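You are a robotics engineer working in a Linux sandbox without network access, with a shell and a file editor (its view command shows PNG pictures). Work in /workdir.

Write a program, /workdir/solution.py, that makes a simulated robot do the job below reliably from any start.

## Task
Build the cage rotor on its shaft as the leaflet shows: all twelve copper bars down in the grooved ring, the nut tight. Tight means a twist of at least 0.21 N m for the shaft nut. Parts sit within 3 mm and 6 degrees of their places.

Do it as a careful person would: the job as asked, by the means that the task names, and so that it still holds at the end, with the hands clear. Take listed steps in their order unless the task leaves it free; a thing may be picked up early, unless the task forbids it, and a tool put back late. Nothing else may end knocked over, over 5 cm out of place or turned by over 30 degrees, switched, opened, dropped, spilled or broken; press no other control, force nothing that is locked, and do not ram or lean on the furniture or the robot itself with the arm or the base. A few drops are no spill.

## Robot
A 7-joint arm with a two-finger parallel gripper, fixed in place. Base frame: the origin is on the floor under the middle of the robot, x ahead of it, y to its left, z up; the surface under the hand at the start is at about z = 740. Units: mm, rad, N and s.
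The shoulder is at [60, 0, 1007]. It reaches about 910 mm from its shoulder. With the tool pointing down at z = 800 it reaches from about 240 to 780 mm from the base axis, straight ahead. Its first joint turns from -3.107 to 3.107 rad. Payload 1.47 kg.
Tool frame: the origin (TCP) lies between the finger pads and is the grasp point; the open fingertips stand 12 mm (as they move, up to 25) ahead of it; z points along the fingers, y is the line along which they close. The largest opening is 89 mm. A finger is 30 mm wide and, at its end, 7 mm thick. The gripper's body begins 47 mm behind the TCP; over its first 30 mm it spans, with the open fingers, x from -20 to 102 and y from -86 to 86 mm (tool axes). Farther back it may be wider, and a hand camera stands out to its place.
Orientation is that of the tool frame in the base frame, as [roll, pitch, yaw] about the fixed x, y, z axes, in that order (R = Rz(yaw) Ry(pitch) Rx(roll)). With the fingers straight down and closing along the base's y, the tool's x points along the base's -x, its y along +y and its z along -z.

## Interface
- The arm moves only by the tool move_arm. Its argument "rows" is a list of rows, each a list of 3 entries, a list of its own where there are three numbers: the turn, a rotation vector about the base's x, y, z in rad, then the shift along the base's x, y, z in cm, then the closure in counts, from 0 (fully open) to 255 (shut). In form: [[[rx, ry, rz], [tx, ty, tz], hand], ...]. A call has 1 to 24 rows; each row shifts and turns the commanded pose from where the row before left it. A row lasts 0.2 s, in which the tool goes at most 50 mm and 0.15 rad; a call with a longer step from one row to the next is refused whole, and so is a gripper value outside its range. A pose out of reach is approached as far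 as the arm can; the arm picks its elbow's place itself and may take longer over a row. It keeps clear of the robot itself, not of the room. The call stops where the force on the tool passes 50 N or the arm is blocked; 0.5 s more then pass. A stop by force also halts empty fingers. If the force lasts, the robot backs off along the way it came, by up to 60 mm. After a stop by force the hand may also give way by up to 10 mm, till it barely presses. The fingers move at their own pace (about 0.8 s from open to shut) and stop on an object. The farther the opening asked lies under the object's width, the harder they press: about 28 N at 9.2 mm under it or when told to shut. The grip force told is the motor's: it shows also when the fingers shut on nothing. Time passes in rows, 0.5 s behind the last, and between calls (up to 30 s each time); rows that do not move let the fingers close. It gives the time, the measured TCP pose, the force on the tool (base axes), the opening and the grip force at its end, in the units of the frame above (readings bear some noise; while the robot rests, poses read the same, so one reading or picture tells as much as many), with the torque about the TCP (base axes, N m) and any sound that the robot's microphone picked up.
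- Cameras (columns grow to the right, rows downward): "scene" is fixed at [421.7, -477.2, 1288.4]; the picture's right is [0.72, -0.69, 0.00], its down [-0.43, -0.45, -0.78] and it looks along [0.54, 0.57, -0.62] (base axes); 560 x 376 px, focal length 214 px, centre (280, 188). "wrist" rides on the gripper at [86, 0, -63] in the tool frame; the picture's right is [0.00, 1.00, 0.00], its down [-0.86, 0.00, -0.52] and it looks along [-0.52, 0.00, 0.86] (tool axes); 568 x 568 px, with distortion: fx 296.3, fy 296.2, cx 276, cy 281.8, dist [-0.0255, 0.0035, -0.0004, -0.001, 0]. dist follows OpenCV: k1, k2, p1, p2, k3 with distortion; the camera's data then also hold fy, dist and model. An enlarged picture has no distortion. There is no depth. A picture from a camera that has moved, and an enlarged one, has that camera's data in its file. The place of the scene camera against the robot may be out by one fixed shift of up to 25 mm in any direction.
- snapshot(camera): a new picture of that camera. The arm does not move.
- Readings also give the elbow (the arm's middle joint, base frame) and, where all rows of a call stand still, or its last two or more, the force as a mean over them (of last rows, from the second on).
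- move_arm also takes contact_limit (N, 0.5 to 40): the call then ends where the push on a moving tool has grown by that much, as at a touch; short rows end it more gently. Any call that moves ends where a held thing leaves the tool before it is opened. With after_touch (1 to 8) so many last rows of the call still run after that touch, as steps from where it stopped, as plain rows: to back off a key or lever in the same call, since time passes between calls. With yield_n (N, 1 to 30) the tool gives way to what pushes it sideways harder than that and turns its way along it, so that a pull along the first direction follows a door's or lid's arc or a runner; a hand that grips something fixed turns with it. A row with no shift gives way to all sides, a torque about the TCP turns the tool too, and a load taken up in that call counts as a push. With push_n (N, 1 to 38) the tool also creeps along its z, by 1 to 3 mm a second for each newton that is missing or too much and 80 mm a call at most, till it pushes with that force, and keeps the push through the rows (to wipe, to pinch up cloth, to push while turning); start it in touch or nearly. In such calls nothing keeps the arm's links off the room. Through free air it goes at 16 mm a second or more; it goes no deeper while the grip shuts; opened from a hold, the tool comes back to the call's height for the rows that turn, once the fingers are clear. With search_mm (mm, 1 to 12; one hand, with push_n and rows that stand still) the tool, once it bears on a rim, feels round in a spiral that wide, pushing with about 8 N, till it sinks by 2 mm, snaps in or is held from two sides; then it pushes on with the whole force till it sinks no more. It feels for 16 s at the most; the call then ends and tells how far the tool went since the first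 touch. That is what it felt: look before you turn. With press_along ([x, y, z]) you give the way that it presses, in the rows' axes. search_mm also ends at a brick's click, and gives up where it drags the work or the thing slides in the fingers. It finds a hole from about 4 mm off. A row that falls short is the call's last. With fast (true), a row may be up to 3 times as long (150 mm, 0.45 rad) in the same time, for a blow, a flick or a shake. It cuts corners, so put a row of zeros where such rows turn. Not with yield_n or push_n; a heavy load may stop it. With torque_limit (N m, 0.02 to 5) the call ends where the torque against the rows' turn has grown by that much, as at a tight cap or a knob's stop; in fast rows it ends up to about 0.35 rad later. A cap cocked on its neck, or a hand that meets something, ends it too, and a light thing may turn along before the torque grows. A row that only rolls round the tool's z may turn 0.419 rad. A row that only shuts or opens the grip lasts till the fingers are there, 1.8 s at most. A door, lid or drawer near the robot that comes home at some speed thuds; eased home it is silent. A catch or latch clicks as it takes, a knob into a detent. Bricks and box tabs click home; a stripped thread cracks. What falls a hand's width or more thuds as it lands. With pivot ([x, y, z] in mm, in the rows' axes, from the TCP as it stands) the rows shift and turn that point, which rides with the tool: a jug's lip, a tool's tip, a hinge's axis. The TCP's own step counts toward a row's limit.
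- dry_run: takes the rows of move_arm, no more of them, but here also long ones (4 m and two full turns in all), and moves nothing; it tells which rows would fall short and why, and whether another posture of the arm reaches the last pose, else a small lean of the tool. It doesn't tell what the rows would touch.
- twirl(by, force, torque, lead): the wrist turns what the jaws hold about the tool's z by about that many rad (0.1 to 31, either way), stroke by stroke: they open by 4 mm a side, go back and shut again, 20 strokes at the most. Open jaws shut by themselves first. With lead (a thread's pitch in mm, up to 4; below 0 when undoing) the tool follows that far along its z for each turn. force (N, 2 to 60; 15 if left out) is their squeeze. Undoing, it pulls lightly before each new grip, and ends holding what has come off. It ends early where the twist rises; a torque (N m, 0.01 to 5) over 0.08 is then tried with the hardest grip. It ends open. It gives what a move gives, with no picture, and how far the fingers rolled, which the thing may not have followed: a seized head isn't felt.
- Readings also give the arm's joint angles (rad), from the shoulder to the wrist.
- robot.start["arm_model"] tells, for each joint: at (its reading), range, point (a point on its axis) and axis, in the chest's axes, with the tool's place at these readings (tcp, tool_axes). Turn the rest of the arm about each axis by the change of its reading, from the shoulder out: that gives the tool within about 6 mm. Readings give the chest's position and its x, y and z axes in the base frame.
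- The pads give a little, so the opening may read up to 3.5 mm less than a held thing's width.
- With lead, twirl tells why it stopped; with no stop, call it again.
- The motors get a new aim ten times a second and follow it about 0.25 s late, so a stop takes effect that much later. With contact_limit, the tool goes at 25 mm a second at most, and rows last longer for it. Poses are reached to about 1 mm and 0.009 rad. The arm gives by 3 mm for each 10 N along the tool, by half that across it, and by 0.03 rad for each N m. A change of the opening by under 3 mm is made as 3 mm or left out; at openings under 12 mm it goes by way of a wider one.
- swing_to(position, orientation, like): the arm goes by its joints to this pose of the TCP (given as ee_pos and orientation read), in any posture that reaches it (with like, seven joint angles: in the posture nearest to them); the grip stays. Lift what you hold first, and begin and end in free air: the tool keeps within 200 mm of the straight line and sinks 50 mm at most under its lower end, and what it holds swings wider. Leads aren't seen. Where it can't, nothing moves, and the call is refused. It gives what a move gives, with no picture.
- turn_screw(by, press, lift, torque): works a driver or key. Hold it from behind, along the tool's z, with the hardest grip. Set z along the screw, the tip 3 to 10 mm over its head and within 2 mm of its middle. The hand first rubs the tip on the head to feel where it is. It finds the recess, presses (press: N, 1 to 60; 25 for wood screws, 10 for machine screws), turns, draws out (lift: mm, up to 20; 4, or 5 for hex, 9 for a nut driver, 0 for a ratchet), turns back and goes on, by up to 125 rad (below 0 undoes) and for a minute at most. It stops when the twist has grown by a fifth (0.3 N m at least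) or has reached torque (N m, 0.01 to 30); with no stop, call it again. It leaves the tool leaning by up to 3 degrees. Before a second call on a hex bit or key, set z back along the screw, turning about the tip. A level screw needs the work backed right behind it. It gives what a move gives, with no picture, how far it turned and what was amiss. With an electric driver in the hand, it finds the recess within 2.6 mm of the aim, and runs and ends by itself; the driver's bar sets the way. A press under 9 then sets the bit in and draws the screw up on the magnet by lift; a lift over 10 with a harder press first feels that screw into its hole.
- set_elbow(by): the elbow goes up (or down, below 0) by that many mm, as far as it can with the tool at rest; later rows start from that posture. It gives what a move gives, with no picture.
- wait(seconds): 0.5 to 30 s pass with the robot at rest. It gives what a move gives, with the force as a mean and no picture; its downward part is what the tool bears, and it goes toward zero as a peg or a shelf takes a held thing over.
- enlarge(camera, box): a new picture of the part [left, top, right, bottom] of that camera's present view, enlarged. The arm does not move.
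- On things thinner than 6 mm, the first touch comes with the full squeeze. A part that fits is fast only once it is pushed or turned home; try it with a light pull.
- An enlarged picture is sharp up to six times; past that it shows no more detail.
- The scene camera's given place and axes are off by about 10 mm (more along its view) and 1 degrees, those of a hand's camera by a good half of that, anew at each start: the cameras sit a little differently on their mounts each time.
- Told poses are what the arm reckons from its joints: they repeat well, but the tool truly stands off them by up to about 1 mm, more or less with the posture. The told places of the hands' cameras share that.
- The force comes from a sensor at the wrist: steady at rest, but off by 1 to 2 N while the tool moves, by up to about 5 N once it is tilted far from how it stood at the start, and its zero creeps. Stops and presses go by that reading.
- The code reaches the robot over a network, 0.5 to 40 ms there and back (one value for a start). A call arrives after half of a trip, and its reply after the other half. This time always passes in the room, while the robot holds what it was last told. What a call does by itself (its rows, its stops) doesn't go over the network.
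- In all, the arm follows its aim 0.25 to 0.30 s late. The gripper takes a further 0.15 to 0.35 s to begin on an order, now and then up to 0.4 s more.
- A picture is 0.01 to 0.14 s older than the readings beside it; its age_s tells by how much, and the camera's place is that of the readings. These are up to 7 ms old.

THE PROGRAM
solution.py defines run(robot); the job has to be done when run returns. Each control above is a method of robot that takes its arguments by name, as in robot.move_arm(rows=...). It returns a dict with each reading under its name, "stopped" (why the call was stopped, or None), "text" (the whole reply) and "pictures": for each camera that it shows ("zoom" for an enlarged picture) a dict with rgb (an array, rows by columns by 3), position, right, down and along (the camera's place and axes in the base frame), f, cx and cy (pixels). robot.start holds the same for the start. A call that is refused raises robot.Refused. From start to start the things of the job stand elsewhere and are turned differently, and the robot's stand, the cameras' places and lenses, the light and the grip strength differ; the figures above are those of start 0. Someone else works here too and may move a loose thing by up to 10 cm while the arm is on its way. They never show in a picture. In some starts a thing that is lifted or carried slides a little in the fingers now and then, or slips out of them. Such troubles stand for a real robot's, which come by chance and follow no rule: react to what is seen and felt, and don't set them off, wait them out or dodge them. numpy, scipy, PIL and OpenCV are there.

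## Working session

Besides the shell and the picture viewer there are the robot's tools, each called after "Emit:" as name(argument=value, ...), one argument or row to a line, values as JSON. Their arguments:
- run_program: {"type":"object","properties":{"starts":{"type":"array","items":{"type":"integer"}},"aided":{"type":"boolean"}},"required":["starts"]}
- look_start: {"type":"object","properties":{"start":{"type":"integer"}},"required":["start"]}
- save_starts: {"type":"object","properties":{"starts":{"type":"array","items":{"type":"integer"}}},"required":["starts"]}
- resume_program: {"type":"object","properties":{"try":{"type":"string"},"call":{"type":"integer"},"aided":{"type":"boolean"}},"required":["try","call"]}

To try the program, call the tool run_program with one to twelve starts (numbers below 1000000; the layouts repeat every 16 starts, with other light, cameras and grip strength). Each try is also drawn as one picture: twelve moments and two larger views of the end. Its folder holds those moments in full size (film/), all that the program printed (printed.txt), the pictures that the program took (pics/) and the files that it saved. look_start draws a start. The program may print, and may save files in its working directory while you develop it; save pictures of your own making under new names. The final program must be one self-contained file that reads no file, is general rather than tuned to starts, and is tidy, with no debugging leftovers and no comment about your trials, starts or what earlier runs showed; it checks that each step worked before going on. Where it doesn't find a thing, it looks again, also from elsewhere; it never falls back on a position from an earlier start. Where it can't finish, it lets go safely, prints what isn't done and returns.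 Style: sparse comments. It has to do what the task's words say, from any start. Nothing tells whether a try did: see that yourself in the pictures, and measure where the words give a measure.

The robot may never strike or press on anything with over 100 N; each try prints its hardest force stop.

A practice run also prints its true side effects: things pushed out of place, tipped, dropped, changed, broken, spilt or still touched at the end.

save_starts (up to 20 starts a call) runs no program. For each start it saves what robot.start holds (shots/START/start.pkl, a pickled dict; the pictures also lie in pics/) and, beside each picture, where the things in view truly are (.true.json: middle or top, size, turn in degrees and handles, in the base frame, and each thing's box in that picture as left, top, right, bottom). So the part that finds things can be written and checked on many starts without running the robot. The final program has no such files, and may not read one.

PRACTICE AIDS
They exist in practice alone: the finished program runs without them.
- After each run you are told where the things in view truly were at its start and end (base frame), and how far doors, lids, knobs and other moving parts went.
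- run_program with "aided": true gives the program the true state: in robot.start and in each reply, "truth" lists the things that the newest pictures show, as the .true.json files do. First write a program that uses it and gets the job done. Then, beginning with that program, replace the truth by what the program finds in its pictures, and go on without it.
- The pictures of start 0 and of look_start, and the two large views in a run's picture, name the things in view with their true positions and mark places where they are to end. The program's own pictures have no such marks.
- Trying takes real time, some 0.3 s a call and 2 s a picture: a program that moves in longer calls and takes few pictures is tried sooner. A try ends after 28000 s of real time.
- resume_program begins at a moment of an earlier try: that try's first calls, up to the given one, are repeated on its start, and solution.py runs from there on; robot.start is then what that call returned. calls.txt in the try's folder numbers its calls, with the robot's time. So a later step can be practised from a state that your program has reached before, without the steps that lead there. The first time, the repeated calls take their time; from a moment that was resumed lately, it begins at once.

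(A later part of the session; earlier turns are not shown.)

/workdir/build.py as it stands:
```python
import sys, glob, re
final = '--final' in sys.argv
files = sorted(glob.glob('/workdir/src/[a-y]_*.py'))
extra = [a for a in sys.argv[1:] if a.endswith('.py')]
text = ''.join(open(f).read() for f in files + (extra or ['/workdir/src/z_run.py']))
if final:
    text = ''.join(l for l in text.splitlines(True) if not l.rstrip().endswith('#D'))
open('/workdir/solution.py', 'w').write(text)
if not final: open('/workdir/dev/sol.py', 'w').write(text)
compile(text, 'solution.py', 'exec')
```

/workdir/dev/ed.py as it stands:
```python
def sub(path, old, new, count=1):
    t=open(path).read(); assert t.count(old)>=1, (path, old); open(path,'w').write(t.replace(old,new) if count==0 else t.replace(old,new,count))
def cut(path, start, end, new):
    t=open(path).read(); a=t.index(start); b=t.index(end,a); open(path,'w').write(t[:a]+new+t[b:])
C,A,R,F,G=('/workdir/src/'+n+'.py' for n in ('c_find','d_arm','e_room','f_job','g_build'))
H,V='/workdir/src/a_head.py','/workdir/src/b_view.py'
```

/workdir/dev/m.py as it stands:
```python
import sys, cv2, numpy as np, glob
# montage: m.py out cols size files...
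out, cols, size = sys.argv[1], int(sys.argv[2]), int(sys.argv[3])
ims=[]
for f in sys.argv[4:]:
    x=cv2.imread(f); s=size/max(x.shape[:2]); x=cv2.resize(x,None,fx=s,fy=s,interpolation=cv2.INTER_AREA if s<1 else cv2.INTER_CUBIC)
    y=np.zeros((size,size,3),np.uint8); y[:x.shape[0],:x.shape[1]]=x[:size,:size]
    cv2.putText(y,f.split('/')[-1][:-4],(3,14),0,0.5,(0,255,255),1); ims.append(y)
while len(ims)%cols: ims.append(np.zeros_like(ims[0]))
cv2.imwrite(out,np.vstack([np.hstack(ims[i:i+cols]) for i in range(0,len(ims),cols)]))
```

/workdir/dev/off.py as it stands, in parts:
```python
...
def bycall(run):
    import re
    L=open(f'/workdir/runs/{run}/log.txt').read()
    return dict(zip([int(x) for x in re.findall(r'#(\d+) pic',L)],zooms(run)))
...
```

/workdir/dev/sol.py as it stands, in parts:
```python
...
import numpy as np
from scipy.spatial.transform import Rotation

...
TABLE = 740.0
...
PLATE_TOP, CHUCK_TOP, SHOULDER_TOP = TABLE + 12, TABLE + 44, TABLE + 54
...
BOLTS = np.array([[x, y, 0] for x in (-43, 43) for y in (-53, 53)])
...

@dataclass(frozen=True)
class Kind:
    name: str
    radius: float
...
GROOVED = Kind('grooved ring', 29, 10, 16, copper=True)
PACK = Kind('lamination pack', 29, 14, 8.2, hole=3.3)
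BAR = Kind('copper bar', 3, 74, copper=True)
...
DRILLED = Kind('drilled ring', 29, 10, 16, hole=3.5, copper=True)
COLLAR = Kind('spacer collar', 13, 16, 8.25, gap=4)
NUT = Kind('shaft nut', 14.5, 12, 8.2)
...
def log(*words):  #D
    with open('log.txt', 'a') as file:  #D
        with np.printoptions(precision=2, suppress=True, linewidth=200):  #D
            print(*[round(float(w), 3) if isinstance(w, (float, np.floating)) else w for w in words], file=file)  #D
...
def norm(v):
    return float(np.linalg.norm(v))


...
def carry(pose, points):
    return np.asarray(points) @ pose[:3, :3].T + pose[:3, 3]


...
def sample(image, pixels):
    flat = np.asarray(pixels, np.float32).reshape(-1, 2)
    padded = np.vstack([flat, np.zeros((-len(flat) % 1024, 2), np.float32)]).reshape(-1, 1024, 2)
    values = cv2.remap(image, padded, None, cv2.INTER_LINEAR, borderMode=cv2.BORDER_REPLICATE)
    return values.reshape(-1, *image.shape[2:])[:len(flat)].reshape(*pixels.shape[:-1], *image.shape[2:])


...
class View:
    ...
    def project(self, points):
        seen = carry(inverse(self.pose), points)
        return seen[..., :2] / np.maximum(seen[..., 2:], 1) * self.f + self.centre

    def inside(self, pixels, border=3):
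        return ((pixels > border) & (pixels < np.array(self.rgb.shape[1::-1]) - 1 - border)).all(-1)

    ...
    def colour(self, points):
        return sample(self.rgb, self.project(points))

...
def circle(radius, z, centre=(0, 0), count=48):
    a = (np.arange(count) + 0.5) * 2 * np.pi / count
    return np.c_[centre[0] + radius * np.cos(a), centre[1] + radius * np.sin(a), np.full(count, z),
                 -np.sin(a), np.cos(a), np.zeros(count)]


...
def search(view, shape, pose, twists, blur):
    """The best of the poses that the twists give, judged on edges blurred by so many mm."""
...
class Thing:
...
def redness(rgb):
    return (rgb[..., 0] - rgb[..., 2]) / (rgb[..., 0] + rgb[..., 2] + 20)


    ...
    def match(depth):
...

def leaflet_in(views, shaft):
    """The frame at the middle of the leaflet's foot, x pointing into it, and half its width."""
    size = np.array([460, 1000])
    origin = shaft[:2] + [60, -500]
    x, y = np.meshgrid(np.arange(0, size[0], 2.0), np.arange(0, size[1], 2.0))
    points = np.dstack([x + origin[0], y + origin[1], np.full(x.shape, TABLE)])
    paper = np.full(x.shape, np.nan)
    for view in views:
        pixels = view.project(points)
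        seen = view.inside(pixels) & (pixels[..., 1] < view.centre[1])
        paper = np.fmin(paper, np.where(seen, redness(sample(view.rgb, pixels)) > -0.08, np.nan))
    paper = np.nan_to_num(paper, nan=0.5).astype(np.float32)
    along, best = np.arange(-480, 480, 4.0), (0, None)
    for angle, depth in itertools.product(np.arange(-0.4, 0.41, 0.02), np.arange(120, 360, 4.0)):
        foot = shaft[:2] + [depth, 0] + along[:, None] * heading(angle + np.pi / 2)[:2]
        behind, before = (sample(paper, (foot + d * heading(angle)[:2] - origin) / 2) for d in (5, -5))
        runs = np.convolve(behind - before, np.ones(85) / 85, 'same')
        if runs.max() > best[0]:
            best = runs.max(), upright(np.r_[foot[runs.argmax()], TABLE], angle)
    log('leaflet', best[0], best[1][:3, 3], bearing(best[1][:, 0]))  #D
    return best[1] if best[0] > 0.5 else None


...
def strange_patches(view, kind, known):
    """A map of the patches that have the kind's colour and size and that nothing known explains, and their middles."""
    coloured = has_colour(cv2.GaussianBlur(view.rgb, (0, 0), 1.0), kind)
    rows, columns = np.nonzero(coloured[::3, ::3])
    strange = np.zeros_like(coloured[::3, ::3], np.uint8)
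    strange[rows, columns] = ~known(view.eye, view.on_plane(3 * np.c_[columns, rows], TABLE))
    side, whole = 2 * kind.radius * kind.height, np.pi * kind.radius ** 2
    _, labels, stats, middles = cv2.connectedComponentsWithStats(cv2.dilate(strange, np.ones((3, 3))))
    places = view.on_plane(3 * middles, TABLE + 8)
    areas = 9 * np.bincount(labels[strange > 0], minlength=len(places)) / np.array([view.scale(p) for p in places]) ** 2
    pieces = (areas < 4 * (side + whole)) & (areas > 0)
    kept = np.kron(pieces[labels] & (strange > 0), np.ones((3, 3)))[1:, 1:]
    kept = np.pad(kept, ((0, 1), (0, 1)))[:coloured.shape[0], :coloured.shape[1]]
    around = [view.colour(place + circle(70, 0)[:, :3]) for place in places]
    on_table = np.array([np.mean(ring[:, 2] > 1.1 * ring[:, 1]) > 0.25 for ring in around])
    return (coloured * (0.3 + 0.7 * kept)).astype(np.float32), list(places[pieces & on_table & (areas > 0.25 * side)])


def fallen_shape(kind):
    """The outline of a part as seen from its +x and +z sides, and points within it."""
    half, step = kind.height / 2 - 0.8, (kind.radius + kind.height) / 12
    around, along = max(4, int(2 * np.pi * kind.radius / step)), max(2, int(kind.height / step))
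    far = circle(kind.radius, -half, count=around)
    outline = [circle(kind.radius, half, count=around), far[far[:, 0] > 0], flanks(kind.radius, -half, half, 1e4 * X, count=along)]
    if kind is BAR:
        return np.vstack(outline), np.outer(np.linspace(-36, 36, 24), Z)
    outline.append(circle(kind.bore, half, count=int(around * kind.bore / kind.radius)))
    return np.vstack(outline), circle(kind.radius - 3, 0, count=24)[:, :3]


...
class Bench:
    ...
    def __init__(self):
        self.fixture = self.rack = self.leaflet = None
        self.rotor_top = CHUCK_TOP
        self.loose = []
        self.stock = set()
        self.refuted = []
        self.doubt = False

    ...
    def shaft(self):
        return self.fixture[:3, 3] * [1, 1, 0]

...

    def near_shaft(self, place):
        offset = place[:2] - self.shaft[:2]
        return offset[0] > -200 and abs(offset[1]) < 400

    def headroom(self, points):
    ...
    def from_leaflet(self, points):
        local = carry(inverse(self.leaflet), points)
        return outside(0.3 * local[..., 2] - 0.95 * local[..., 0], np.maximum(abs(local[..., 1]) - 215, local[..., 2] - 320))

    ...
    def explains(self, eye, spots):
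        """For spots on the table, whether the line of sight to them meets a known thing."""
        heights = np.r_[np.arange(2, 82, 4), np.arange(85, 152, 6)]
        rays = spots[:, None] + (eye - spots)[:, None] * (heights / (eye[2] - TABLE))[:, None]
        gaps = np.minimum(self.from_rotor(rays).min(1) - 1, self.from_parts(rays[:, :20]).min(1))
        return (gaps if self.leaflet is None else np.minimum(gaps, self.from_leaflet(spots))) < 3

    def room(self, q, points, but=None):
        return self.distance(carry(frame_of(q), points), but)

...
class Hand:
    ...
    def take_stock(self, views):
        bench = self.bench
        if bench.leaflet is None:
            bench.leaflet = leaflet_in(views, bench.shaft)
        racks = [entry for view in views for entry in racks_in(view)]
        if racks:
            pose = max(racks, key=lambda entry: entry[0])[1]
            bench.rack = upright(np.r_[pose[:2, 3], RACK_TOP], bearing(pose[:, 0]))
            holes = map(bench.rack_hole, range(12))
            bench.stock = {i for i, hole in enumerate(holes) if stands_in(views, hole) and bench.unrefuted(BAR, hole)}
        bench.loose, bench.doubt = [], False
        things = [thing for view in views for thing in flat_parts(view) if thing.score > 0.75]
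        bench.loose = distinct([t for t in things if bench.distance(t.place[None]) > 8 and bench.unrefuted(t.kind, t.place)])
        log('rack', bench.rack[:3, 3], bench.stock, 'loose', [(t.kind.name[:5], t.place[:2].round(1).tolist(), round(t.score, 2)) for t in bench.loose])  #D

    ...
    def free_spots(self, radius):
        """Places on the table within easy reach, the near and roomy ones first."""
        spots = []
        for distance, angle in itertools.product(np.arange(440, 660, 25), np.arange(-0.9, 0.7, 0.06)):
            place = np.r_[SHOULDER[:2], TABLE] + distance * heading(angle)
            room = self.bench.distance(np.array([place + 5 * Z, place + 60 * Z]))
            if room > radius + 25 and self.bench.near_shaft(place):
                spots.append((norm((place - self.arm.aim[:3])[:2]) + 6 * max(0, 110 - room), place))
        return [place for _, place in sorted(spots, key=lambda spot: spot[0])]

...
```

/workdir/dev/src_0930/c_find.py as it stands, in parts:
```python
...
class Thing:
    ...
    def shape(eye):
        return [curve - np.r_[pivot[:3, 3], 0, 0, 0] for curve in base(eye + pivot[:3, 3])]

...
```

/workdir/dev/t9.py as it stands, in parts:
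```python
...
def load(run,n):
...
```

```bash
cd /workdir; for s in 0 5 2; do echo ==== $s; grep -nE "NASTY|^fallen|LOST|FAILED|RECOV" runs/013_start$s/log.txt | cut -c1-130 | sed 's/ from \[.*//' | awk '!/^[0-9]+:fallen/ || $(NF-2)>0.3 && $NF>0.3'; done
```

```text
==== 0
56:NASTY lamination pack plate
59:LOST DROPPED lamination pack at [740. -61. 740.]
81:fallen lamination pack [751.92 -61.88 754.27] [0.25 0.02 0.97] edges 0.765 colour 0.983
122:RECOVERED lamination pack
155:NASTY spacer collar side
158:LOST DROPPED spacer collar at [ 515. -450.  740.]
180:fallen spacer collar [ 507.53 -447.5   753.26] [-0.73 -0.68  0.07] edges 0.364 colour 0.862
194:fallen spacer collar [ 321.37 -365.34  795.29] [0.99 0.01 0.1 ] edges 0.303 colour 0.649
284:LOST the spacer collar is not where it was
306:fallen spacer collar [ 507.36 -447.81  752.89] [-0.73 -0.67  0.11] edges 0.378 colour 0.848
313:fallen spacer collar [ 324.64 -130.55  752.89] [0.99 0.02 0.12] edges 0.368 colour 0.65
325:fallen spacer collar [ 309.69 -303.05  836.55] [-0.11 -0.75  0.65] edges 0.33 colour 0.698
372:fallen spacer collar [316.76 295.55 754.38] [0.9  0.01 0.44] edges 0.39 colour 0.64
419:fallen spacer collar [ 509.4  -446.48  754.7 ] [-0.43 -0.42  0.8 ] edges 0.371 colour 0.904
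438:fallen spacer collar [623.42 -56.13 826.9 ] [ 1.   -0.01  0.05] edges 0.354 colour 0.65
480:fallen spacer collar [325.   100.95 752.56] [ 1.   -0.02  0.07] edges 0.374 colour 0.994
487:fallen spacer collar [325.34 -14.51 752.56] [ 1.   -0.02  0.08] edges 0.381 colour 0.593
494:fallen spacer collar [ 507.7  -447.77  753.07] [-0.73 -0.68  0.09] edges 0.381 colour 0.838
522:fallen spacer collar [526.69 101.37 762.76] [-0.48 -0.84  0.27] edges 0.412 colour 0.995
529:LOST the spacer collar is not in the hand
572:fallen spacer collar [581.94 552.44 800.14] [0.01 1.   0.03] edges 0.473 colour 0.648
583:LOST the spacer collar is not in the hand
626:fallen spacer collar [325.18 354.4  752.01] [ 1.   -0.08  0.  ] edges 0.442 colour 0.65
637:LOST the spacer collar is not in the hand
680:fallen spacer collar [575.72 553.13 804.01] [0.06 1.   0.02] edges 0.485 colour 0.65
691:LOST the spacer collar is not in the hand
693:FAILED spacer collar too many
721:NASTY drilled ring rackside
724:LOST DROPPED drilled ring at [ 687. -274.  770.]
746:fallen drilled ring [ 686.52 -274.87  763.62] [0.68 0.1  0.73] edges 0.815 colour 0.824
752:LOST something is in the way of the drilled ring
774:fallen drilled ring [ 686.42 -274.87  763.81] [0.68 0.09 0.73] edges 0.823 colour 0.819
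780:LOST something is in the way of the drilled ring
802:fallen drilled ring [ 686.45 -274.84  763.6 ] [0.68 0.1  0.72] edges 0.828 colour 0.818
808:LOST something is in the way of the drilled ring
830:fallen drilled ring [ 686.41 -274.82  763.58] [0.68 0.09 0.73] edges 0.83 colour 0.833
877:RECOVERED drilled ring
893:NASTY lamination pack plate
896:LOST DROPPED lamination pack at [684. -15. 740.]
925:fallen lamination pack [689.36  26.16 755.49] [ 0.23 -0.17  0.96] edges 0.813 colour 0.707
966:RECOVERED lamination pack
992:LOST the shaft nut is not where it was
1019:NASTY shaft nut rack
1022:LOST DROPPED shaft nut at [ 611. -221.  770.]
1044:fallen shaft nut [ 510.36 -447.52  752.06] [0.44 0.2  0.87] edges 0.367 colour 0.726
1051:fallen shaft nut [ 641.75 -229.18  776.89] [-0.01  0.02  1.  ] edges 0.66 colour 0.568
1062:LOST the shaft nut is not in the hand
1084:fallen shaft nut [ 510.99 -448.38  754.54] [0.74 0.63 0.25] edges 0.341 colour 0.72
1103:fallen shaft nut [ 313.35 -231.83  767.12] [-0.   -0.72  0.69] edges 0.338 colour 0.65
1122:fallen shaft nut [ 322.72 -140.83  787.86] [-0.11 -0.66  0.74] edges 0.313 colour 0.65
1150:fallen shaft nut [ 325.68 -269.36  754.07] [0.99 0.   0.11] edges 0.341 colour 0.646
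1171:fallen shaft nut [ 510.71 -448.56  754.61] [0.74 0.61 0.29] edges 0.345 colour 0.716
1204:fallen shaft nut [ 511.03 -448.56  754.51] [0.77 0.6  0.24] edges 0.353 colour 0.71
==== 5
56:NASTY lamination pack plate
59:LOST DROPPED lamination pack at [ 643. -154.  740.]
81:fallen lamination pack [ 646.44 -154.32  756.1 ] [0.29 0.   0.96] edges 0.681 colour 0.913
118:RECOVERED lamination pack
132:NASTY spacer collar rack
135:LOST DROPPED spacer collar at [ 572. -388.  770.]
157:fallen spacer collar [ 573.4  -387.67  778.06] [-0.01  0.01  1.  ] edges 0.725 colour 0.943
169:LOST the spacer collar is not in the hand
203:RECOVERED spacer collar
236:NASTY drilled ring plate
239:LOST DROPPED drilled ring at [ 638. -215.  740.]
273:LOST the drilled ring is not where it was
337:fallen drilled ring [164.07 939.37 805.09] [0.02 0.79 0.62] edges 0.322 colour 0.488
344:fallen drilled ring [ 647.17 -208.69  752.22] [0.28 0.01 0.96] edges 0.839 colour 0.71
382:RECOVERED drilled ring
398:NASTY lamination pack plate
401:LOST DROPPED lamination pack at [ 515. -145.  740.]
417:RECOVERED lamination pack
431:NASTY shaft nut rackside
434:LOST DROPPED shaft nut at [ 543. -481.  770.]
469:RECOVERED shaft nut
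483:NASTY grooved ring ring
486:LOST DROPPED grooved ring at [718. -52. 747.]
506:LOST the grooved ring is not where it was
528:fallen grooved ring [719.21 -51.75 757.73] [ 0.4  -0.17  0.9 ] edges 0.871 colour 0.66
562:RECOVERED grooved ring
578:NASTY lamination pack ring
581:LOST DROPPED lamination pack at [618. 105. 747.]
603:fallen lamination pack [692.07 470.87 798.63] [0.13 0.99 0.  ] edges 0.405 colour 0.76
615:LOST the lamination pack is not in the hand
637:fallen lamination pack [548.87 460.52 769.3 ] [-0.01 -0.97  0.24] edges 0.49 colour 0.637
649:LOST the lamination pack is not in the hand
671:fallen lamination pack [548.22 460.59 768.83] [ 0.01 -0.97  0.26] edges 0.477 colour 0.65
683:LOST the lamination pack is not in the hand
705:fallen lamination pack [664.87 461.77 781.66] [-0.   -0.98  0.17] edges 0.625 colour 0.726
717:LOST the lamination pack is not in the hand
739:fallen lamination pack [548.1  460.6  768.83] [ 0.02 -0.97  0.25] edges 0.457 colour 0.646
751:LOST the lamination pack is not in the hand
753:FAILED lamination pack too many
776:fallen spacer collar [709.11 468.54 794.37] [-0.03 -0.98  0.17] edges 0.473 colour 0.65
787:LOST the spacer collar is not in the hand
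809:fallen spacer collar [704.29 468.75 792.52] [-0.1  -0.99  0.03] edges 0.45 colour 0.649
820:LOST the spacer collar is not in the hand
842:fallen spacer collar [705.05 469.01 791.88] [-0.11 -0.99  0.03] edges 0.439 colour 0.648
853:LOST the spacer collar is not in the hand
875:fallen spacer collar [703.13 471.29 793.09] [-0.02 -1.    0.09] edges 0.43 colour 0.646
886:LOST the spacer collar is not in the hand
908:fallen spacer collar [704.7  468.95 794.65] [-0.06 -1.    0.05] edges 0.463 colour 0.643
919:LOST the spacer collar is not in the hand
921:FAILED spacer collar too many
958:fallen lamination pack [621.08 107.36 760.17] [0.45 0.15 0.88] edges 0.779 colour 0.635
991:NASTY lamination pack ring
994:LOST DROPPED lamination pack at [700.  -0. 747.]
1016:fallen lamination pack [700.77   2.74 757.27] [0.06 0.34 0.94] edges 0.785 colour 0.821
1057:RECOVERED lamination pack
==== 2
56:NASTY lamination pack plate
59:LOST DROPPED lamination pack at [637. -77. 740.]
81:fallen lamination pack [638.68 -81.26 755.87] [ 0.35 -0.01  0.94] edges 0.752 colour 0.845
94:LOST the lamination pack is not where it was
137:fallen lamination pack [638.63 -81.26 756.29] [0.34 0.   0.94] edges 0.755 colour 0.851
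164:RECOVERED lamination pack
178:NASTY spacer collar rack
181:LOST DROPPED spacer collar at [ 602. -207.  770.]
203:fallen spacer collar [636.45 -97.38 756.31] [0.25 0.89 0.37] edges 0.301 colour 1.0
210:fallen spacer collar [659.8  -79.76 754.3 ] [ 0.89 -0.17  0.41] edges 0.349 colour 1.0
229:fallen spacer collar [ 217.7  -247.74  754.06] [ 0.93 -0.02  0.36] edges 0.323 colour 0.64
262:fallen spacer collar [ 602.35 -207.03  777.69] [ 0.   -0.03  1.  ] edges 0.774 colour 0.876
```

```bash
cd /workdir; cat dev/t9.py dev/off.py; sed -n '738,753p' runs/013_start0/log.txt | cut -c1-260;  sed -n '1051,1063p' runs/013_start0/log.txt | cut -c1-260; sed -n '157,170p' runs/013_start5/log.txt | cut -c1-260; sed -n '81,95p' runs/013_start2/log.txt | cut -c1-260; tail -22 runs/013_start2/log.txt | cut -c1-200
```

```text
from s import *
def load(run,n):
    def back(v):
        if isinstance(v, tuple) and v and isinstance(v[0], str) and v[0] == 'KIND':
            return next(k for k in (GROOVED, PACK, BAR, DRILLED, COLLAR, NUT) if k.name == v[1])
        if isinstance(v, tuple) and v and isinstance(v[0], str) and v[0] == 'OBJ':
            o = object.__new__(getattr(sol,v[1])); o.__dict__.update({k: back(x) for k, x in v[2].items()}); return o
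        if isinstance(v, list): return [back(x) for x in v]
        if isinstance(v, dict): return {k: back(x) for k, x in v.items()}
        return v
    job=object.__new__(Job); job.__dict__.update(back(pickle.load(open(f'/workdir/runs/{run}/state_{n}.pkl','rb'))))
    job.bench.__dict__.setdefault('refuted',[])
    return job
if __name__=='__main__':
    run='011_start3'; job=load(run,337); b=job.bench
    views=[view(run,n) for n in (340,341,342,344,345,346,348,349,350)]
    for kind in (BAR,PACK,COLLAR):
        t=time.time(); print(kind.name,[np.array(strange_patches(v,kind,b.explains)[1]).round().tolist() for v in views],time.time()-t)
    vs=[view(run,n) for n in (340,345,349)]
    t=time.time(); th=fit_fallen(vs,[strange_patches(v,BAR,b.explains)[0] for v in vs],BAR,np.array([660,-150,745.])); print(time.time()-t)
    b.loose.append(th); g=job.choose_grasp(th); print(job.fit_to_seat(th,g[0]))
    if th.pose[:3,2]@heading(g[0][3])<0: th.pose=th.pose@np.diag([1.,-1,-1,1])
    job.held=Thing(BAR,inverse(frame_of(g[0]))@th.pose); print(job.held.pose)
    t=time.time(); i,yaw=job.choose_hole(min(job.empty)); print(job.bar_over(job.hole(i),yaw,850),time.time()-t)
    job.arm.aim=g[0]; t=time.time(); print(job.resting(job.free_spots(37)[0]),time.time()-t)
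import json, glob, time, sys, numpy as np, cv2
import sol
from sol import *
np.set_printoptions(precision=2,suppress=True,linewidth=200)
sol.log=lambda *w: print(*[round(float(x),3) if isinstance(x,(float,np.floating)) else x for x in w])
def pic(f):
    c=json.load(open(f[:-4]+'.json')); c['rgb']=cv2.imread(f)[...,::-1]; return c
def zooms(run): return sorted(glob.glob(f'/workdir/runs/{run}/pics/*zoom.png'),key=lambda f:int(f.split('/')[-1].split('_')[0]))
def bycall(run):
    import re
    L=open(f'/workdir/runs/{run}/log.txt').read()
    return dict(zip([int(x) for x in re.findall(r'#(\d+) pic',L)],zooms(run)))
def mount_of(run):
    import re
    l=[l for l in open(f'/workdir/runs/{run}/log.txt') if l.startswith('mount')][-1]
    v=[np.array(x.split(),float) for x in re.findall(r'\[([^\]]*)\]',l)[:3]]
    return np.r_[v[0],v[1]/100],v[2]
def overlay(view,items,s=1):
    im=cv2.resize(np.ascontiguousarray(view.rgb[...,::-1]).astype(np.uint8),None,fx=s,fy=s,interpolation=cv2.INTER_CUBIC)
    for shape,pose in items:
        for c in curves_at(view,shape,pose):
            for u in view.project(placed(c,pose)[0]): cv2.circle(im,tuple(int(x) for x in np.clip(((u+0.5)*s-0.5)*16,-1e5,1e5)),10,(0,255,0),-1,cv2.LINE_AA,4)
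    return im
rack [ 636.03 -294.24  770.  ] {0, 1, 2, 3, 4, 5, 6, 7, 8, 9, 10, 11} loose [('groov', [661.9, 48.4], 1.0), ('lamin', [702.7, 235.9], 0.97), ('lamin', [849.7, 274.5], 0.97), ('lamin', [536.8, 116.7], 0.96), ('lamin', [836.1, -74.7], 0.96), ('shaft', [737.2, -3
hunt drilled ring [[696.0, -293.0], [695.0, -261.0], [693.0, -281.0], [691.0, -260.0], [640.0, -203.0]]
  #583 t1257 mv [ 605.46 -155.89  906.02   -0.33   -0.64   -0.32] err [-0.36 -0.61 -0.42] J [-0.3  0.2  0.2  2.1 -1.1  0.7  1. ] F [-0.9  1.  -0.1] op 83.1 0.2
  #584 pic drift [ 0.56 -0.8  -0.13 -0.18  0.73 -0.55]
  #585 t1259 mv [ 671.32 -281.39  947.34   -0.43    0.01    0.03] err [-1.12 -0.11 -0.54] J [-0.5  0.9  0.3  0.8 -0.2  1.5  0.1] F [-0.5  0.7 -0.5] op 83.1 0.0
  #586 pic drift [-0.14 -0.47 -0.64  0.16 -0.35  0.48]
  #587 t1261 mv [ 539.4  -314.96  901.39   -0.53    0.19   -0.68] err [-1.4   1.06  0.21] J [-1.3  0.3  0.6  2.1  0.8  0.6 -0.9] F [-1.2  1.   0.1] op 83.1 0.1
  #588 pic drift [-0.58  0.52  0.37 -0.16 -0.02  0.07]
fallen drilled ring [ 686.52 -274.87  763.62] [0.68 0.1  0.73] edges 0.815 colour 0.824
grasp drilled ring 7.575 0.761 [ 686.52 -274.87  781.82    0.15    0.      0.  ] 74
grasp drilled ring 7.575 0.761 [ 686.52 -274.87  781.82    0.15    0.      0.  ] 74
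  #589 t1273 mv [ 686.52 -274.87  831.82    0.15    0.      0.  ] err [0.18 0.27 0.08] J [-0.6  0.9  0.3  1.1 -0.2  1.2 -0.5] F [-0.6  0.5 -0.5] op 74.4 0.1
  #590 t1277 mv [ 686.52 -274.87  781.82    0.15    0.      0.  ] err [-0.22 -0.13  5.28] J [-0.6  1.   0.2  1.1 -0.2  1.1 -0.5] F [-0.9  1.   0.5] op 74.4 0.4 stopped in row 18: the force on the tool changed by as much as was asked; the commanded pose now lie
  #591 pic drift [ 0.64 -0.18 -0.07 -0.08  0.18  0.09]
LOST something is in the way of the drilled ring
  #592 t1279 mv [ 687.16 -275.06  918.25    0.15    0.      0.  ] err [-0.46 -0.14  0.35] J [-0.5  0.9  0.2  0.9 -0.2  1.4 -0.5] F [-0.6  0.6 -0.5] op 74.4 0.0
fallen shaft nut [ 641.75 -229.18  776.89] [-0.01  0.02  1.  ] edges 0.66 colour 0.568
UNWIND [-2.754, -0.232, 2.005, 2.244, 1.248, 0.86, -1.147]
  #809 t1710 mv [ 509.64 -259.89 1000.42   -0.46    0.24   -0.66] err [-0.34 -0.21  0.38] J [-2.6  0.2  1.9  2.2  0.6  0.7 -0.6] F [-1.1  1.2  0.1] op 54.9 0.0
  #810 t1712 mv [ 430.    0. 1100.    0.    0.    0.] err [-0.3 -0.9  0.7] J [-2.4  0.4  2.6  2.  -0.2  1.5  0.2] F [-0.7  0.7  0. ] op 54.9 0.1
  #811 home [-0.003, -0.365, 0.002, 2.023, 0.002, 1.478, -0.005]
grasp shaft nut 5.143 2.857 [ 641.75 -229.18  797.61   -0.38   -0.      0.  ] 45.0
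grasp shaft nut 5.143 2.857 [ 641.75 -229.18  797.61   -0.38   -0.      0.  ] 45.0
  #812 t1719 mv [ 641.75 -229.18  847.61   -0.38    0.      0.  ] err [ 0.45 -0.42 -1.11] J [-0.2  0.7 -0.2  1.5  0.1  1.  -0.1] F [-0.6  0.9 -0.4] op 45.9 0.1
  #813 t1723 mv [ 641.75 -229.18  797.61   -0.38    0.      0.  ] err [ 0.95 -0.32 -1.91] J [-0.3  0.7 -0.2  1.5  0.1  0.9 -0.1] F [-0.4  1.  -0.1] op 45.6 0.0
  #814 pic drift [ 1.54 -0.38 -1.9  -0.28  0.2  -0.31]
  #815 t1729 mv [ 643.28 -229.56  795.71   -0.38    0.     -0.  ] err [-0.78  1.66  0.59] J [-0.3  0.7 -0.2  1.5  0.1  0.9 -0.1] F [-0.7  3.8  1.3] op 34.5 28.2
LOST the shaft nut is not in the hand
  #816 t1730 mv [ 643.28 -229.56  925.47   -0.38    0.     -0.  ] err [-1.38 -0.34  1.13] J [-0.2  0.6 -0.2  1.4  0.1  1.2 -0.1] F [-0.6  1.1 -0.4] op 34.5 28.1
fallen spacer collar [ 573.4  -387.67  778.06] [-0.01  0.01  1.  ] edges 0.725 colour 0.943
grasp spacer collar 7.544 0.876 [ 573.4  -387.67  798.91    0.05    0.      0.  ] 42
grasp spacer collar 7.544 0.876 [ 573.4  -387.67  798.91    0.05    0.      0.  ] 42
  #107 t205 mv [ 573.4  -387.67  848.91    0.05    0.      0.  ] err [-0.5   0.77 -1.11] J [-0.7  0.7  0.1  1.4 -0.1  1.1 -0.7] F [ 0.1  0.3 -0.5] op 41.7 0.1
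  #108 t209 mv [ 573.4  -387.67  798.91    0.05    0.      0.  ] err [-1.    0.67 -1.01] J [-0.7  0.8  0.1  1.4 -0.1  1.  -0.6] F [ 0.2  0.2 -0.5] op 41.7 0.1
  #109 pic drift [ 0.03  0.7  -1.1  -0.22  0.09  0.21]
  #110 t210 mv [ 573.43 -386.97  797.81    0.05    0.      0.  ] err [-1.03 -0.03  0.29] J [-0.7  0.8  0.1  1.4 -0.1  1.  -0.6] F [-0.1  0.1 -0.1] op 26.0 22.1
  #111 t212 mv [ 573.43 -386.97  827.81    0.05    0.      0.  ] err [-0.23 -0.53  1.39] J [-0.7  0.7  0.1  1.4 -0.1  1.  -0.7] F [ 0.7  0.  -0.5] op 26.0 22.0
  #112 pic drift [ 0.54 -0.32  1.45 -0.03 -0.07 -0.06]
in hand spacer collar 0.786 [-0.03  0.02 19.42] [-0.    0.02 -0.33] [-0. -0.  0.] 
set down spacer collar 0.019 [ 442.33 -481.75  767.66   -0.9    -0.     -0.  ]
  #113 t215 mv [ 442.33 -481.75  792.66   -0.9     0.      0.  ] err [-1.23  0.05 34.54] J [-0.8  0.6 -0.1  1.6  0.1  0.9 -0. ] F [ 0.2  0.2 -0.1] op 15.7 0.1 heard: thud stopped in row 11: the held thing left the tool; the commanded pose is now the measured o
LOST the spacer collar is not in the hand
  #114 t217 mv [ 441.1  -481.7   926.06   -0.89   -0.     -0.  ] err [-0.3   0.2   0.34] J [-0.8  0.5 -0.1  1.4  0.   1.2 -0. ] F [ 0.1  0.2 -0.3] op 16.0 0.1
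fallen lamination pack [638.68 -81.26 755.87] [ 0.35 -0.01  0.94] edges 0.752 colour 0.845
PACKS 4
grasp lamination pack 1.329 22.345 [680.41  35.99 763.2   -0.36  -0.    -0.  ] 74
grasp lamination pack 1.329 22.345 [680.41  35.99 763.2   -0.36  -0.    -0.  ] 74
  #57 t118 mv [680.41  35.99 853.2   -0.36   0.     0.  ] err [ 0.19  0.11 -0.3 ] J [-0.4  0.7  0.5  1.5 -0.4  1.1  0.6] F [-0.5  0.6 -0.2] op 74.4 0.1
  #58 pic drift [-0.4   0.01 -0.33 -0.27 -0.18 -0.5 ]
flat lamination pack [680.07  36.66 747.41] [-0.34  0.67  0.41] 0.958
   keyway [3.01 0.74 0.18]
grasp lamination pack 0.639 37.112 [680.07  36.66 763.2    0.06   0.    -0.  ] 74
  #59 t120 mv [680.07  36.66 813.2    0.06   0.     0.  ] err [0.73 0.24 0.8 ] J [-0.4  0.8  0.6  1.5 -0.5  1.   0.3] F [-0.1  0.  -0.2] op 74.4 0.0
  #60 t123 mv [680.07  36.66 763.2    0.06   0.     0.  ] err [1.33 0.14 1.2 ] J [-0.4  0.9  0.6  1.5 -0.5  0.9  0.3] F [-0.3  0.6 -0.2] op 74.4 0.1
  #61 pic drift [ 0.47 -0.2   0.76  0.14 -0.07  0.27]
flat lamination pack [676.58  29.77 747.  ] [-3.49 -6.9   0.  ] 0.014
LOST the lamination pack is not where it was
  #62 t125 mv [680.54  36.46 918.23   0.06  -0.     0.  ] err [0.56 0.94 0.87] J [-0.4  0.7  0.7  1.4 -0.4  1.2  0.2] F [-0.3  0.4  0. ] op 74.4 0.1
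  #195 t410 mv [ 601.74 -206.99  797.96   -0.08    0.     -0.  ] err [ 0.66 -0.11  0.44] J [-0.7  0.6  0.4  1.8 -0.3  0.8 -0.1] F [ 0.2  0.5 -0.1] op 25.5 25.4
  #196 t411 mv [ 601.74 -206.99  827.96   -0.08    0.     -0.  ] err [ 1.06 -0.11  0.84] J [-0.7  0.6  0.4  1.7 -0.2  0.9 -0.1] F [ 0.3  0.5 -0.8] op 25.5 25.2
  #197 pic drift [ 0.42 -0.05  0.57 -0.08 -0.02 -0.03]
in hand spacer collar 0.886 [ 0.53 -0.11 19.93] [ 0.   -0.11 -0.35] [ 0.    3.95 -0.02] 
set down spacer collar 0.022 [ 427.96 -285.72  768.2    -0.66    0.04    0.06]
  #198 t414 mv [ 427.96 -285.72  793.2    -0.66    0.04    0.06] err [ 0.24 -0.08  0.2 ] J [-0.9  0.3  0.3  2.2 -0.1  0.7  0.1] F [ 0.1  0.5 -0.3] op 25.5 25.5
  #199 t417 mv [ 427.96 -285.72  766.2    -0.66    0.04    0.06] err [0.44 0.12 2.8 ] J [-0.9  0.4  0.3  2.2 -0.2  0.7  0.1] F [0.4 0.4 0.5] op 25.5 25.0 stopped in row 10: the force on the tool chang
  #200 t418 mv [ 427.96 -285.72  769.     -0.66    0.04    0.06] err [ 0.34  0.12 -0.1 ] J [-0.9  0.4  0.3  2.2 -0.2  0.7  0.1] F [ 0.   0.5 -0.1] op 35.7 0.1
  #201 t419 mv [ 427.96 -285.72  809.     -0.66    0.04    0.06] err [0.34 0.12 0.  ] J [-0.9  0.3  0.3  2.2 -0.1  0.8  0.1] F [0.  0.5 0. ] op 35.7 0.1
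grasp spacer collar 0.0 37.553 [ 427.35 -285.1   768.85   -0.66   -0.     -0.  ] 42
grasp spacer collar 0.0 37.553 [ 427.35 -285.1   768.85   -0.66   -0.     -0.  ] 42
  #202 t421 mv [ 427.35 -285.1   858.85   -0.66    0.      0.  ] err [ 0.45  0.2  -0.05] J [-0.9  0.1  0.3  2.2 -0.1  0.8  0. ] F [ 0.4  0.2 -0.1] op 42.9 0.0
  #203 pic drift [-0.02  0.3  -0.17  0.31 -0.35  0.64]
flat spacer collar [ 426.97 -284.74  748.43] [-0.38  0.36  0.43] 0.922
grasp spacer collar 0.0 37.852 [ 426.97 -284.74  768.85   -0.66   -0.     -0.  ] 42
  #204 t422 mv [ 426.97 -284.74  818.85   -0.66    0.      0.  ] err [ 0.13 -0.16 -0.05] J [-0.9  0.2  0.3  2.2 -0.1  0.7  0.1] F [-0.2  0.4 -0.3] op 42.9 0.0
  #205 t425 mv [ 426.97 -284.74  768.85   -0.66    0.      0.  ] err [ 0.43 -0.36  0.55] J [-0.9  0.3  0.2  2.3 -0.1  0.6  0.1] F [0.5 0.7 0.3] op 42.9 0.0
  #206 pic drift [-0.17 -0.09  0.12  0.24  0.2  -0.09]
flat spacer collar [ 426.98 -284.59  748.58] [0.01 0.15 0.58] 0.99
  #207 t426 mv [ 426.8  -284.82  768.96   -0.66    0.     -0.  ] err [ 0.7  -0.28  0.54] J [-0.9  0.3  0.2  2.3 -0.1  0.6  0.1] F [0.3 0.5 0.5] op 25.5 25.0
  #208 t428 mv [ 426.8  -284.82  798.96   -0.66    0.     -0.  ] err [ 0.4  -0.08  0.54] J [-0.9  0.3  0.2  2.3 -0.1  0.6  0.1] F [ 0.1  0.7 -0.3] op 25.5 25.1
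  #209 pic drift [-0.03  0.24  0.36 -0.02  0.04  0.06]
```

```bash
cd /workdir/dev; cat > u1.py <<'E'
from t9 import *
a=[('013_start5',None),('013_start0',None)]
fs=[]
for run in ('013_start5','013_start0','013_start2'):
    b=bycall(run); ks=sorted(b); fs+=[b[ks[i]] for i in (0,4,7)]
fs.append(bycall('013_start2')[209])
L=open('/workdir/runs/013_start0/log.txt').read().split('\n')
b=bycall('013_start0')
fs+=[b[int(re.search(r'#(\d+)',L[i]).group(1))] for i in (178,176)]
print(*fs)
E
python3 m.py /tmp/a.png 4 400 $(python3 u1.py)
```

```text
(no output)
```

View /tmp/a.png

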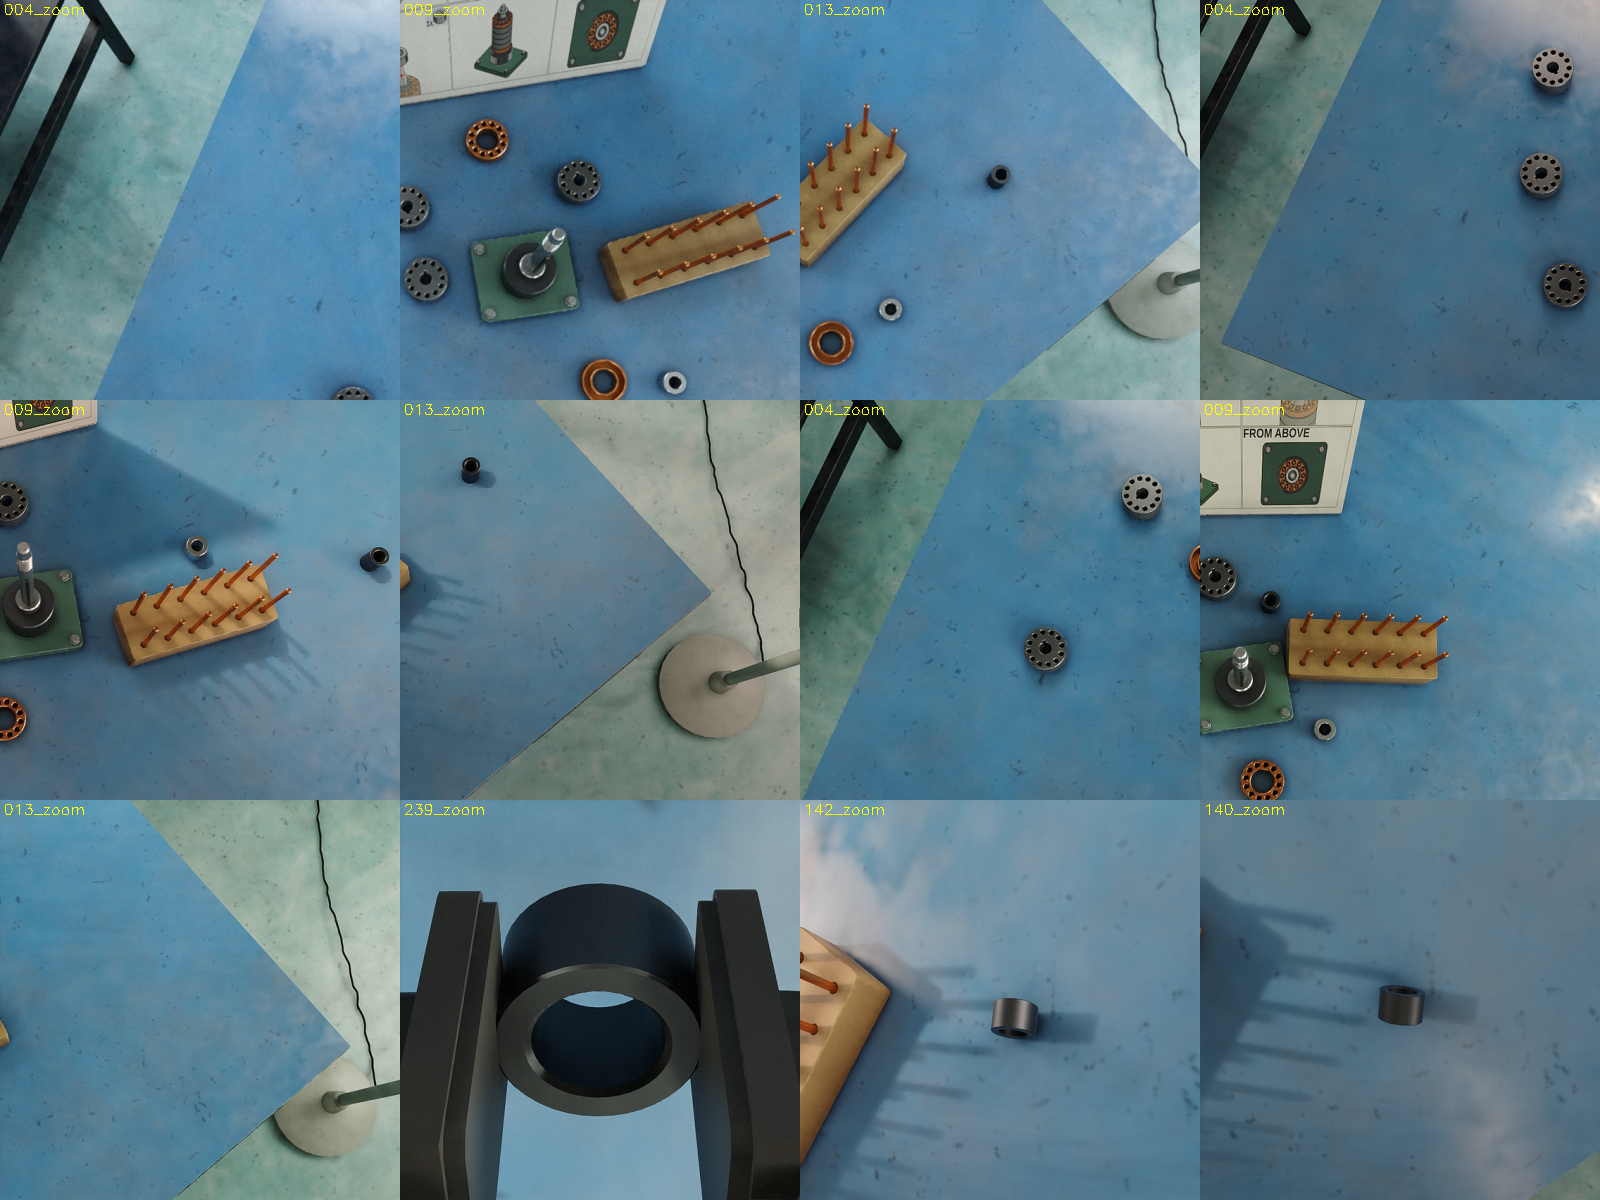

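```bash
cd /workdir; cp -r src dev/src_1245; cat > /tmp/e.py <<'E'
import sys; sys.path.insert(0,'/workdir/dev')
from ed import *
sub(H,"from scipy.spatial.transform import Rotation","from scipy.spatial import ConvexHull\nfrom scipy.spatial.transform import Rotation")
# table map
sub(C,'''def leaflet_in(views, shaft):''','''def bare_table(views):
    """A map of the SPOTS that show the blue table in one of the views."""
    bare = np.zeros(SPOTS.shape[:2], bool)
    for view in views:
        pixels = view.project(SPOTS)
        rgb = sample(view.rgb, pixels)
        blue = (redness(rgb) < -0.08) & (rgb[..., 2] > 1.08 * rgb[..., 1])
        bare |= view.inside(pixels) & blue & (rgb[..., 2] > 0.45 * np.median(view.rgb[..., 2]))
    labels = cv2.connectedComponents(cv2.morphologyEx(bare.astype(np.uint8), cv2.MORPH_OPEN, np.ones((3, 3))))[1]
    table = labels == np.bincount(labels[labels > 0], minlength=2).argmax()
    return cv2.morphologyEx(table.astype(np.uint8), cv2.MORPH_CLOSE, np.ones((3, 3))) > 0


def leaflet_in(views, shaft):''')
sub(H,'''

@dataclass(frozen=True)''','''
SPOTS = np.stack(np.meshgrid(np.arange(200, 1150, 4.0), np.arange(-850, 750, 4.0), TABLE), axis=-1)[:, :, 0]


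@dataclass(frozen=True)''')
sub(R,'''        self.rotor_top = CHUCK_TOP
''','''        self.bare = self.outline = None
        self.rotor_top = CHUCK_TOP
''')
sub(R,'''    def near_shaft(self, place):
        offset = place[:2] - self.shaft[:2]
        return offset[0] > -200 and abs(offset[1]) < 400
''','''    def map_table(self, views):
        self.bare = bare_table(views)
        known = [] if self.outline is None else self.outline.points[self.outline.vertices]
        self.outline = ConvexHull([*known, *carry(self.fixture, BOLTS)[:, :2], *SPOTS[self.bare, :2]])

    def is_free(self, place, radius):
        """Whether the table was seen bare round the place, which lies near the fixture."""
        offset = place[:2] - self.shaft[:2]
        return offset[0] > -200 and abs(offset[1]) < 400 and self.bare[np.linalg.norm(SPOTS - place, axis=2) < radius].all()
''')
cut(R,'''        return (gaps if self.leaflet is None''','''    def room(''','''        gaps = np.minimum(gaps, -(np.c_[spots[:, :2], np.ones(len(spots))] @ self.outline.equations.T).max(1) - 6)
        return (gaps if self.leaflet is None else np.minimum(gaps, self.from_leaflet(spots))) < 3

''')
sub(R,'''whether the line of sight to them meets a known thing."""''','''whether the line of sight to them meets a known thing or passes the table's edge."""''')
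sub(F,"self.bench.near_shaft(place)","self.bench.is_free(place, radius + 20)")
sub(F,'''        bench = self.bench
        if bench.leaflet is None:''','''        bench = self.bench
        bench.map_table(views)
        if bench.leaflet is None:''')
cut(C,"    around = [view.colour(place + circle(70","\n\ndef fallen_shape","""    return (coloured * (0.3 + 0.7 * kept)).astype(np.float32), list(places[pieces & (areas > 0.25 * side)])
""")
E
python3 /tmp/e.py; python3 build.py; cd dev; cat > u2.py <<'E'
from t9 import *
KINDS=(GROOVED, PACK, BAR, DRILLED, COLLAR, NUT)
def cases(run):
    L=open(f'/workdir/runs/{run}/log.txt').read().split('\n')
    pics=[]; state=None
    for i,l in enumerate(L):
        m=re.match(r'  #(\d+) pic',l)
        if m: pics.append(int(m.group(1)))
        if l.startswith('=== STEP'): state=int(l.split()[-1])
        if l.startswith('rack ['): over=pics[-9:]; rack=l
        if l.startswith('hunt'): hunt=l; first=True
        if l.startswith('fallen'):
            kind=next(k for k in KINDS if k.name in l)
            place=np.array(re.findall(r'\[([^\]]*)\]',l)[0].split(),float)
            yield dict(run=run,line=i+1,state=state,over=over,pics=pics[-3:],kind=kind,place=place,text=l,first=first); first=False
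_c={}
def bench_for(c):
    key=(c['run'],c['over'][0])
    if key not in _c:
        _c.clear()
        job=load(c['run'],c['state']); job.bench.bare=job.bench.outline=None
        views=[view(c['run'],n) for n in c['over']]
        log0=sol.log; sol.log=lambda *a:None
        job.take_stock(views); sol.log=log0
        _c[key]=job,views
    return _c[key]
if __name__=='__main__':
    ims=[]
    for run in ('013_start0','013_start5','013_start2','013_start4','013_start1','013_start6'):
        c=next(cases(run)); job,views=bench_for(c)
        im=np.dstack([job.bench.bare*200]*3).astype(np.uint8)
        o=job.bench.outline; cv2.polylines(im,[((o.points[o.vertices]-[200,-850])/4).astype(np.int32)],True,(0,0,255))
        for p in job.free_spots(29): cv2.circle(im,tuple(((p[:2]-[200,-850])/4).astype(int).tolist()),1,(255,0,0))
        ims.append(im)
    cv2.imwrite('/tmp/a.png',np.hstack(ims))
E
time python3 u2.py
```

```text
real	1m31.994s
user	1m18.473s
sys	0m1.584s
```

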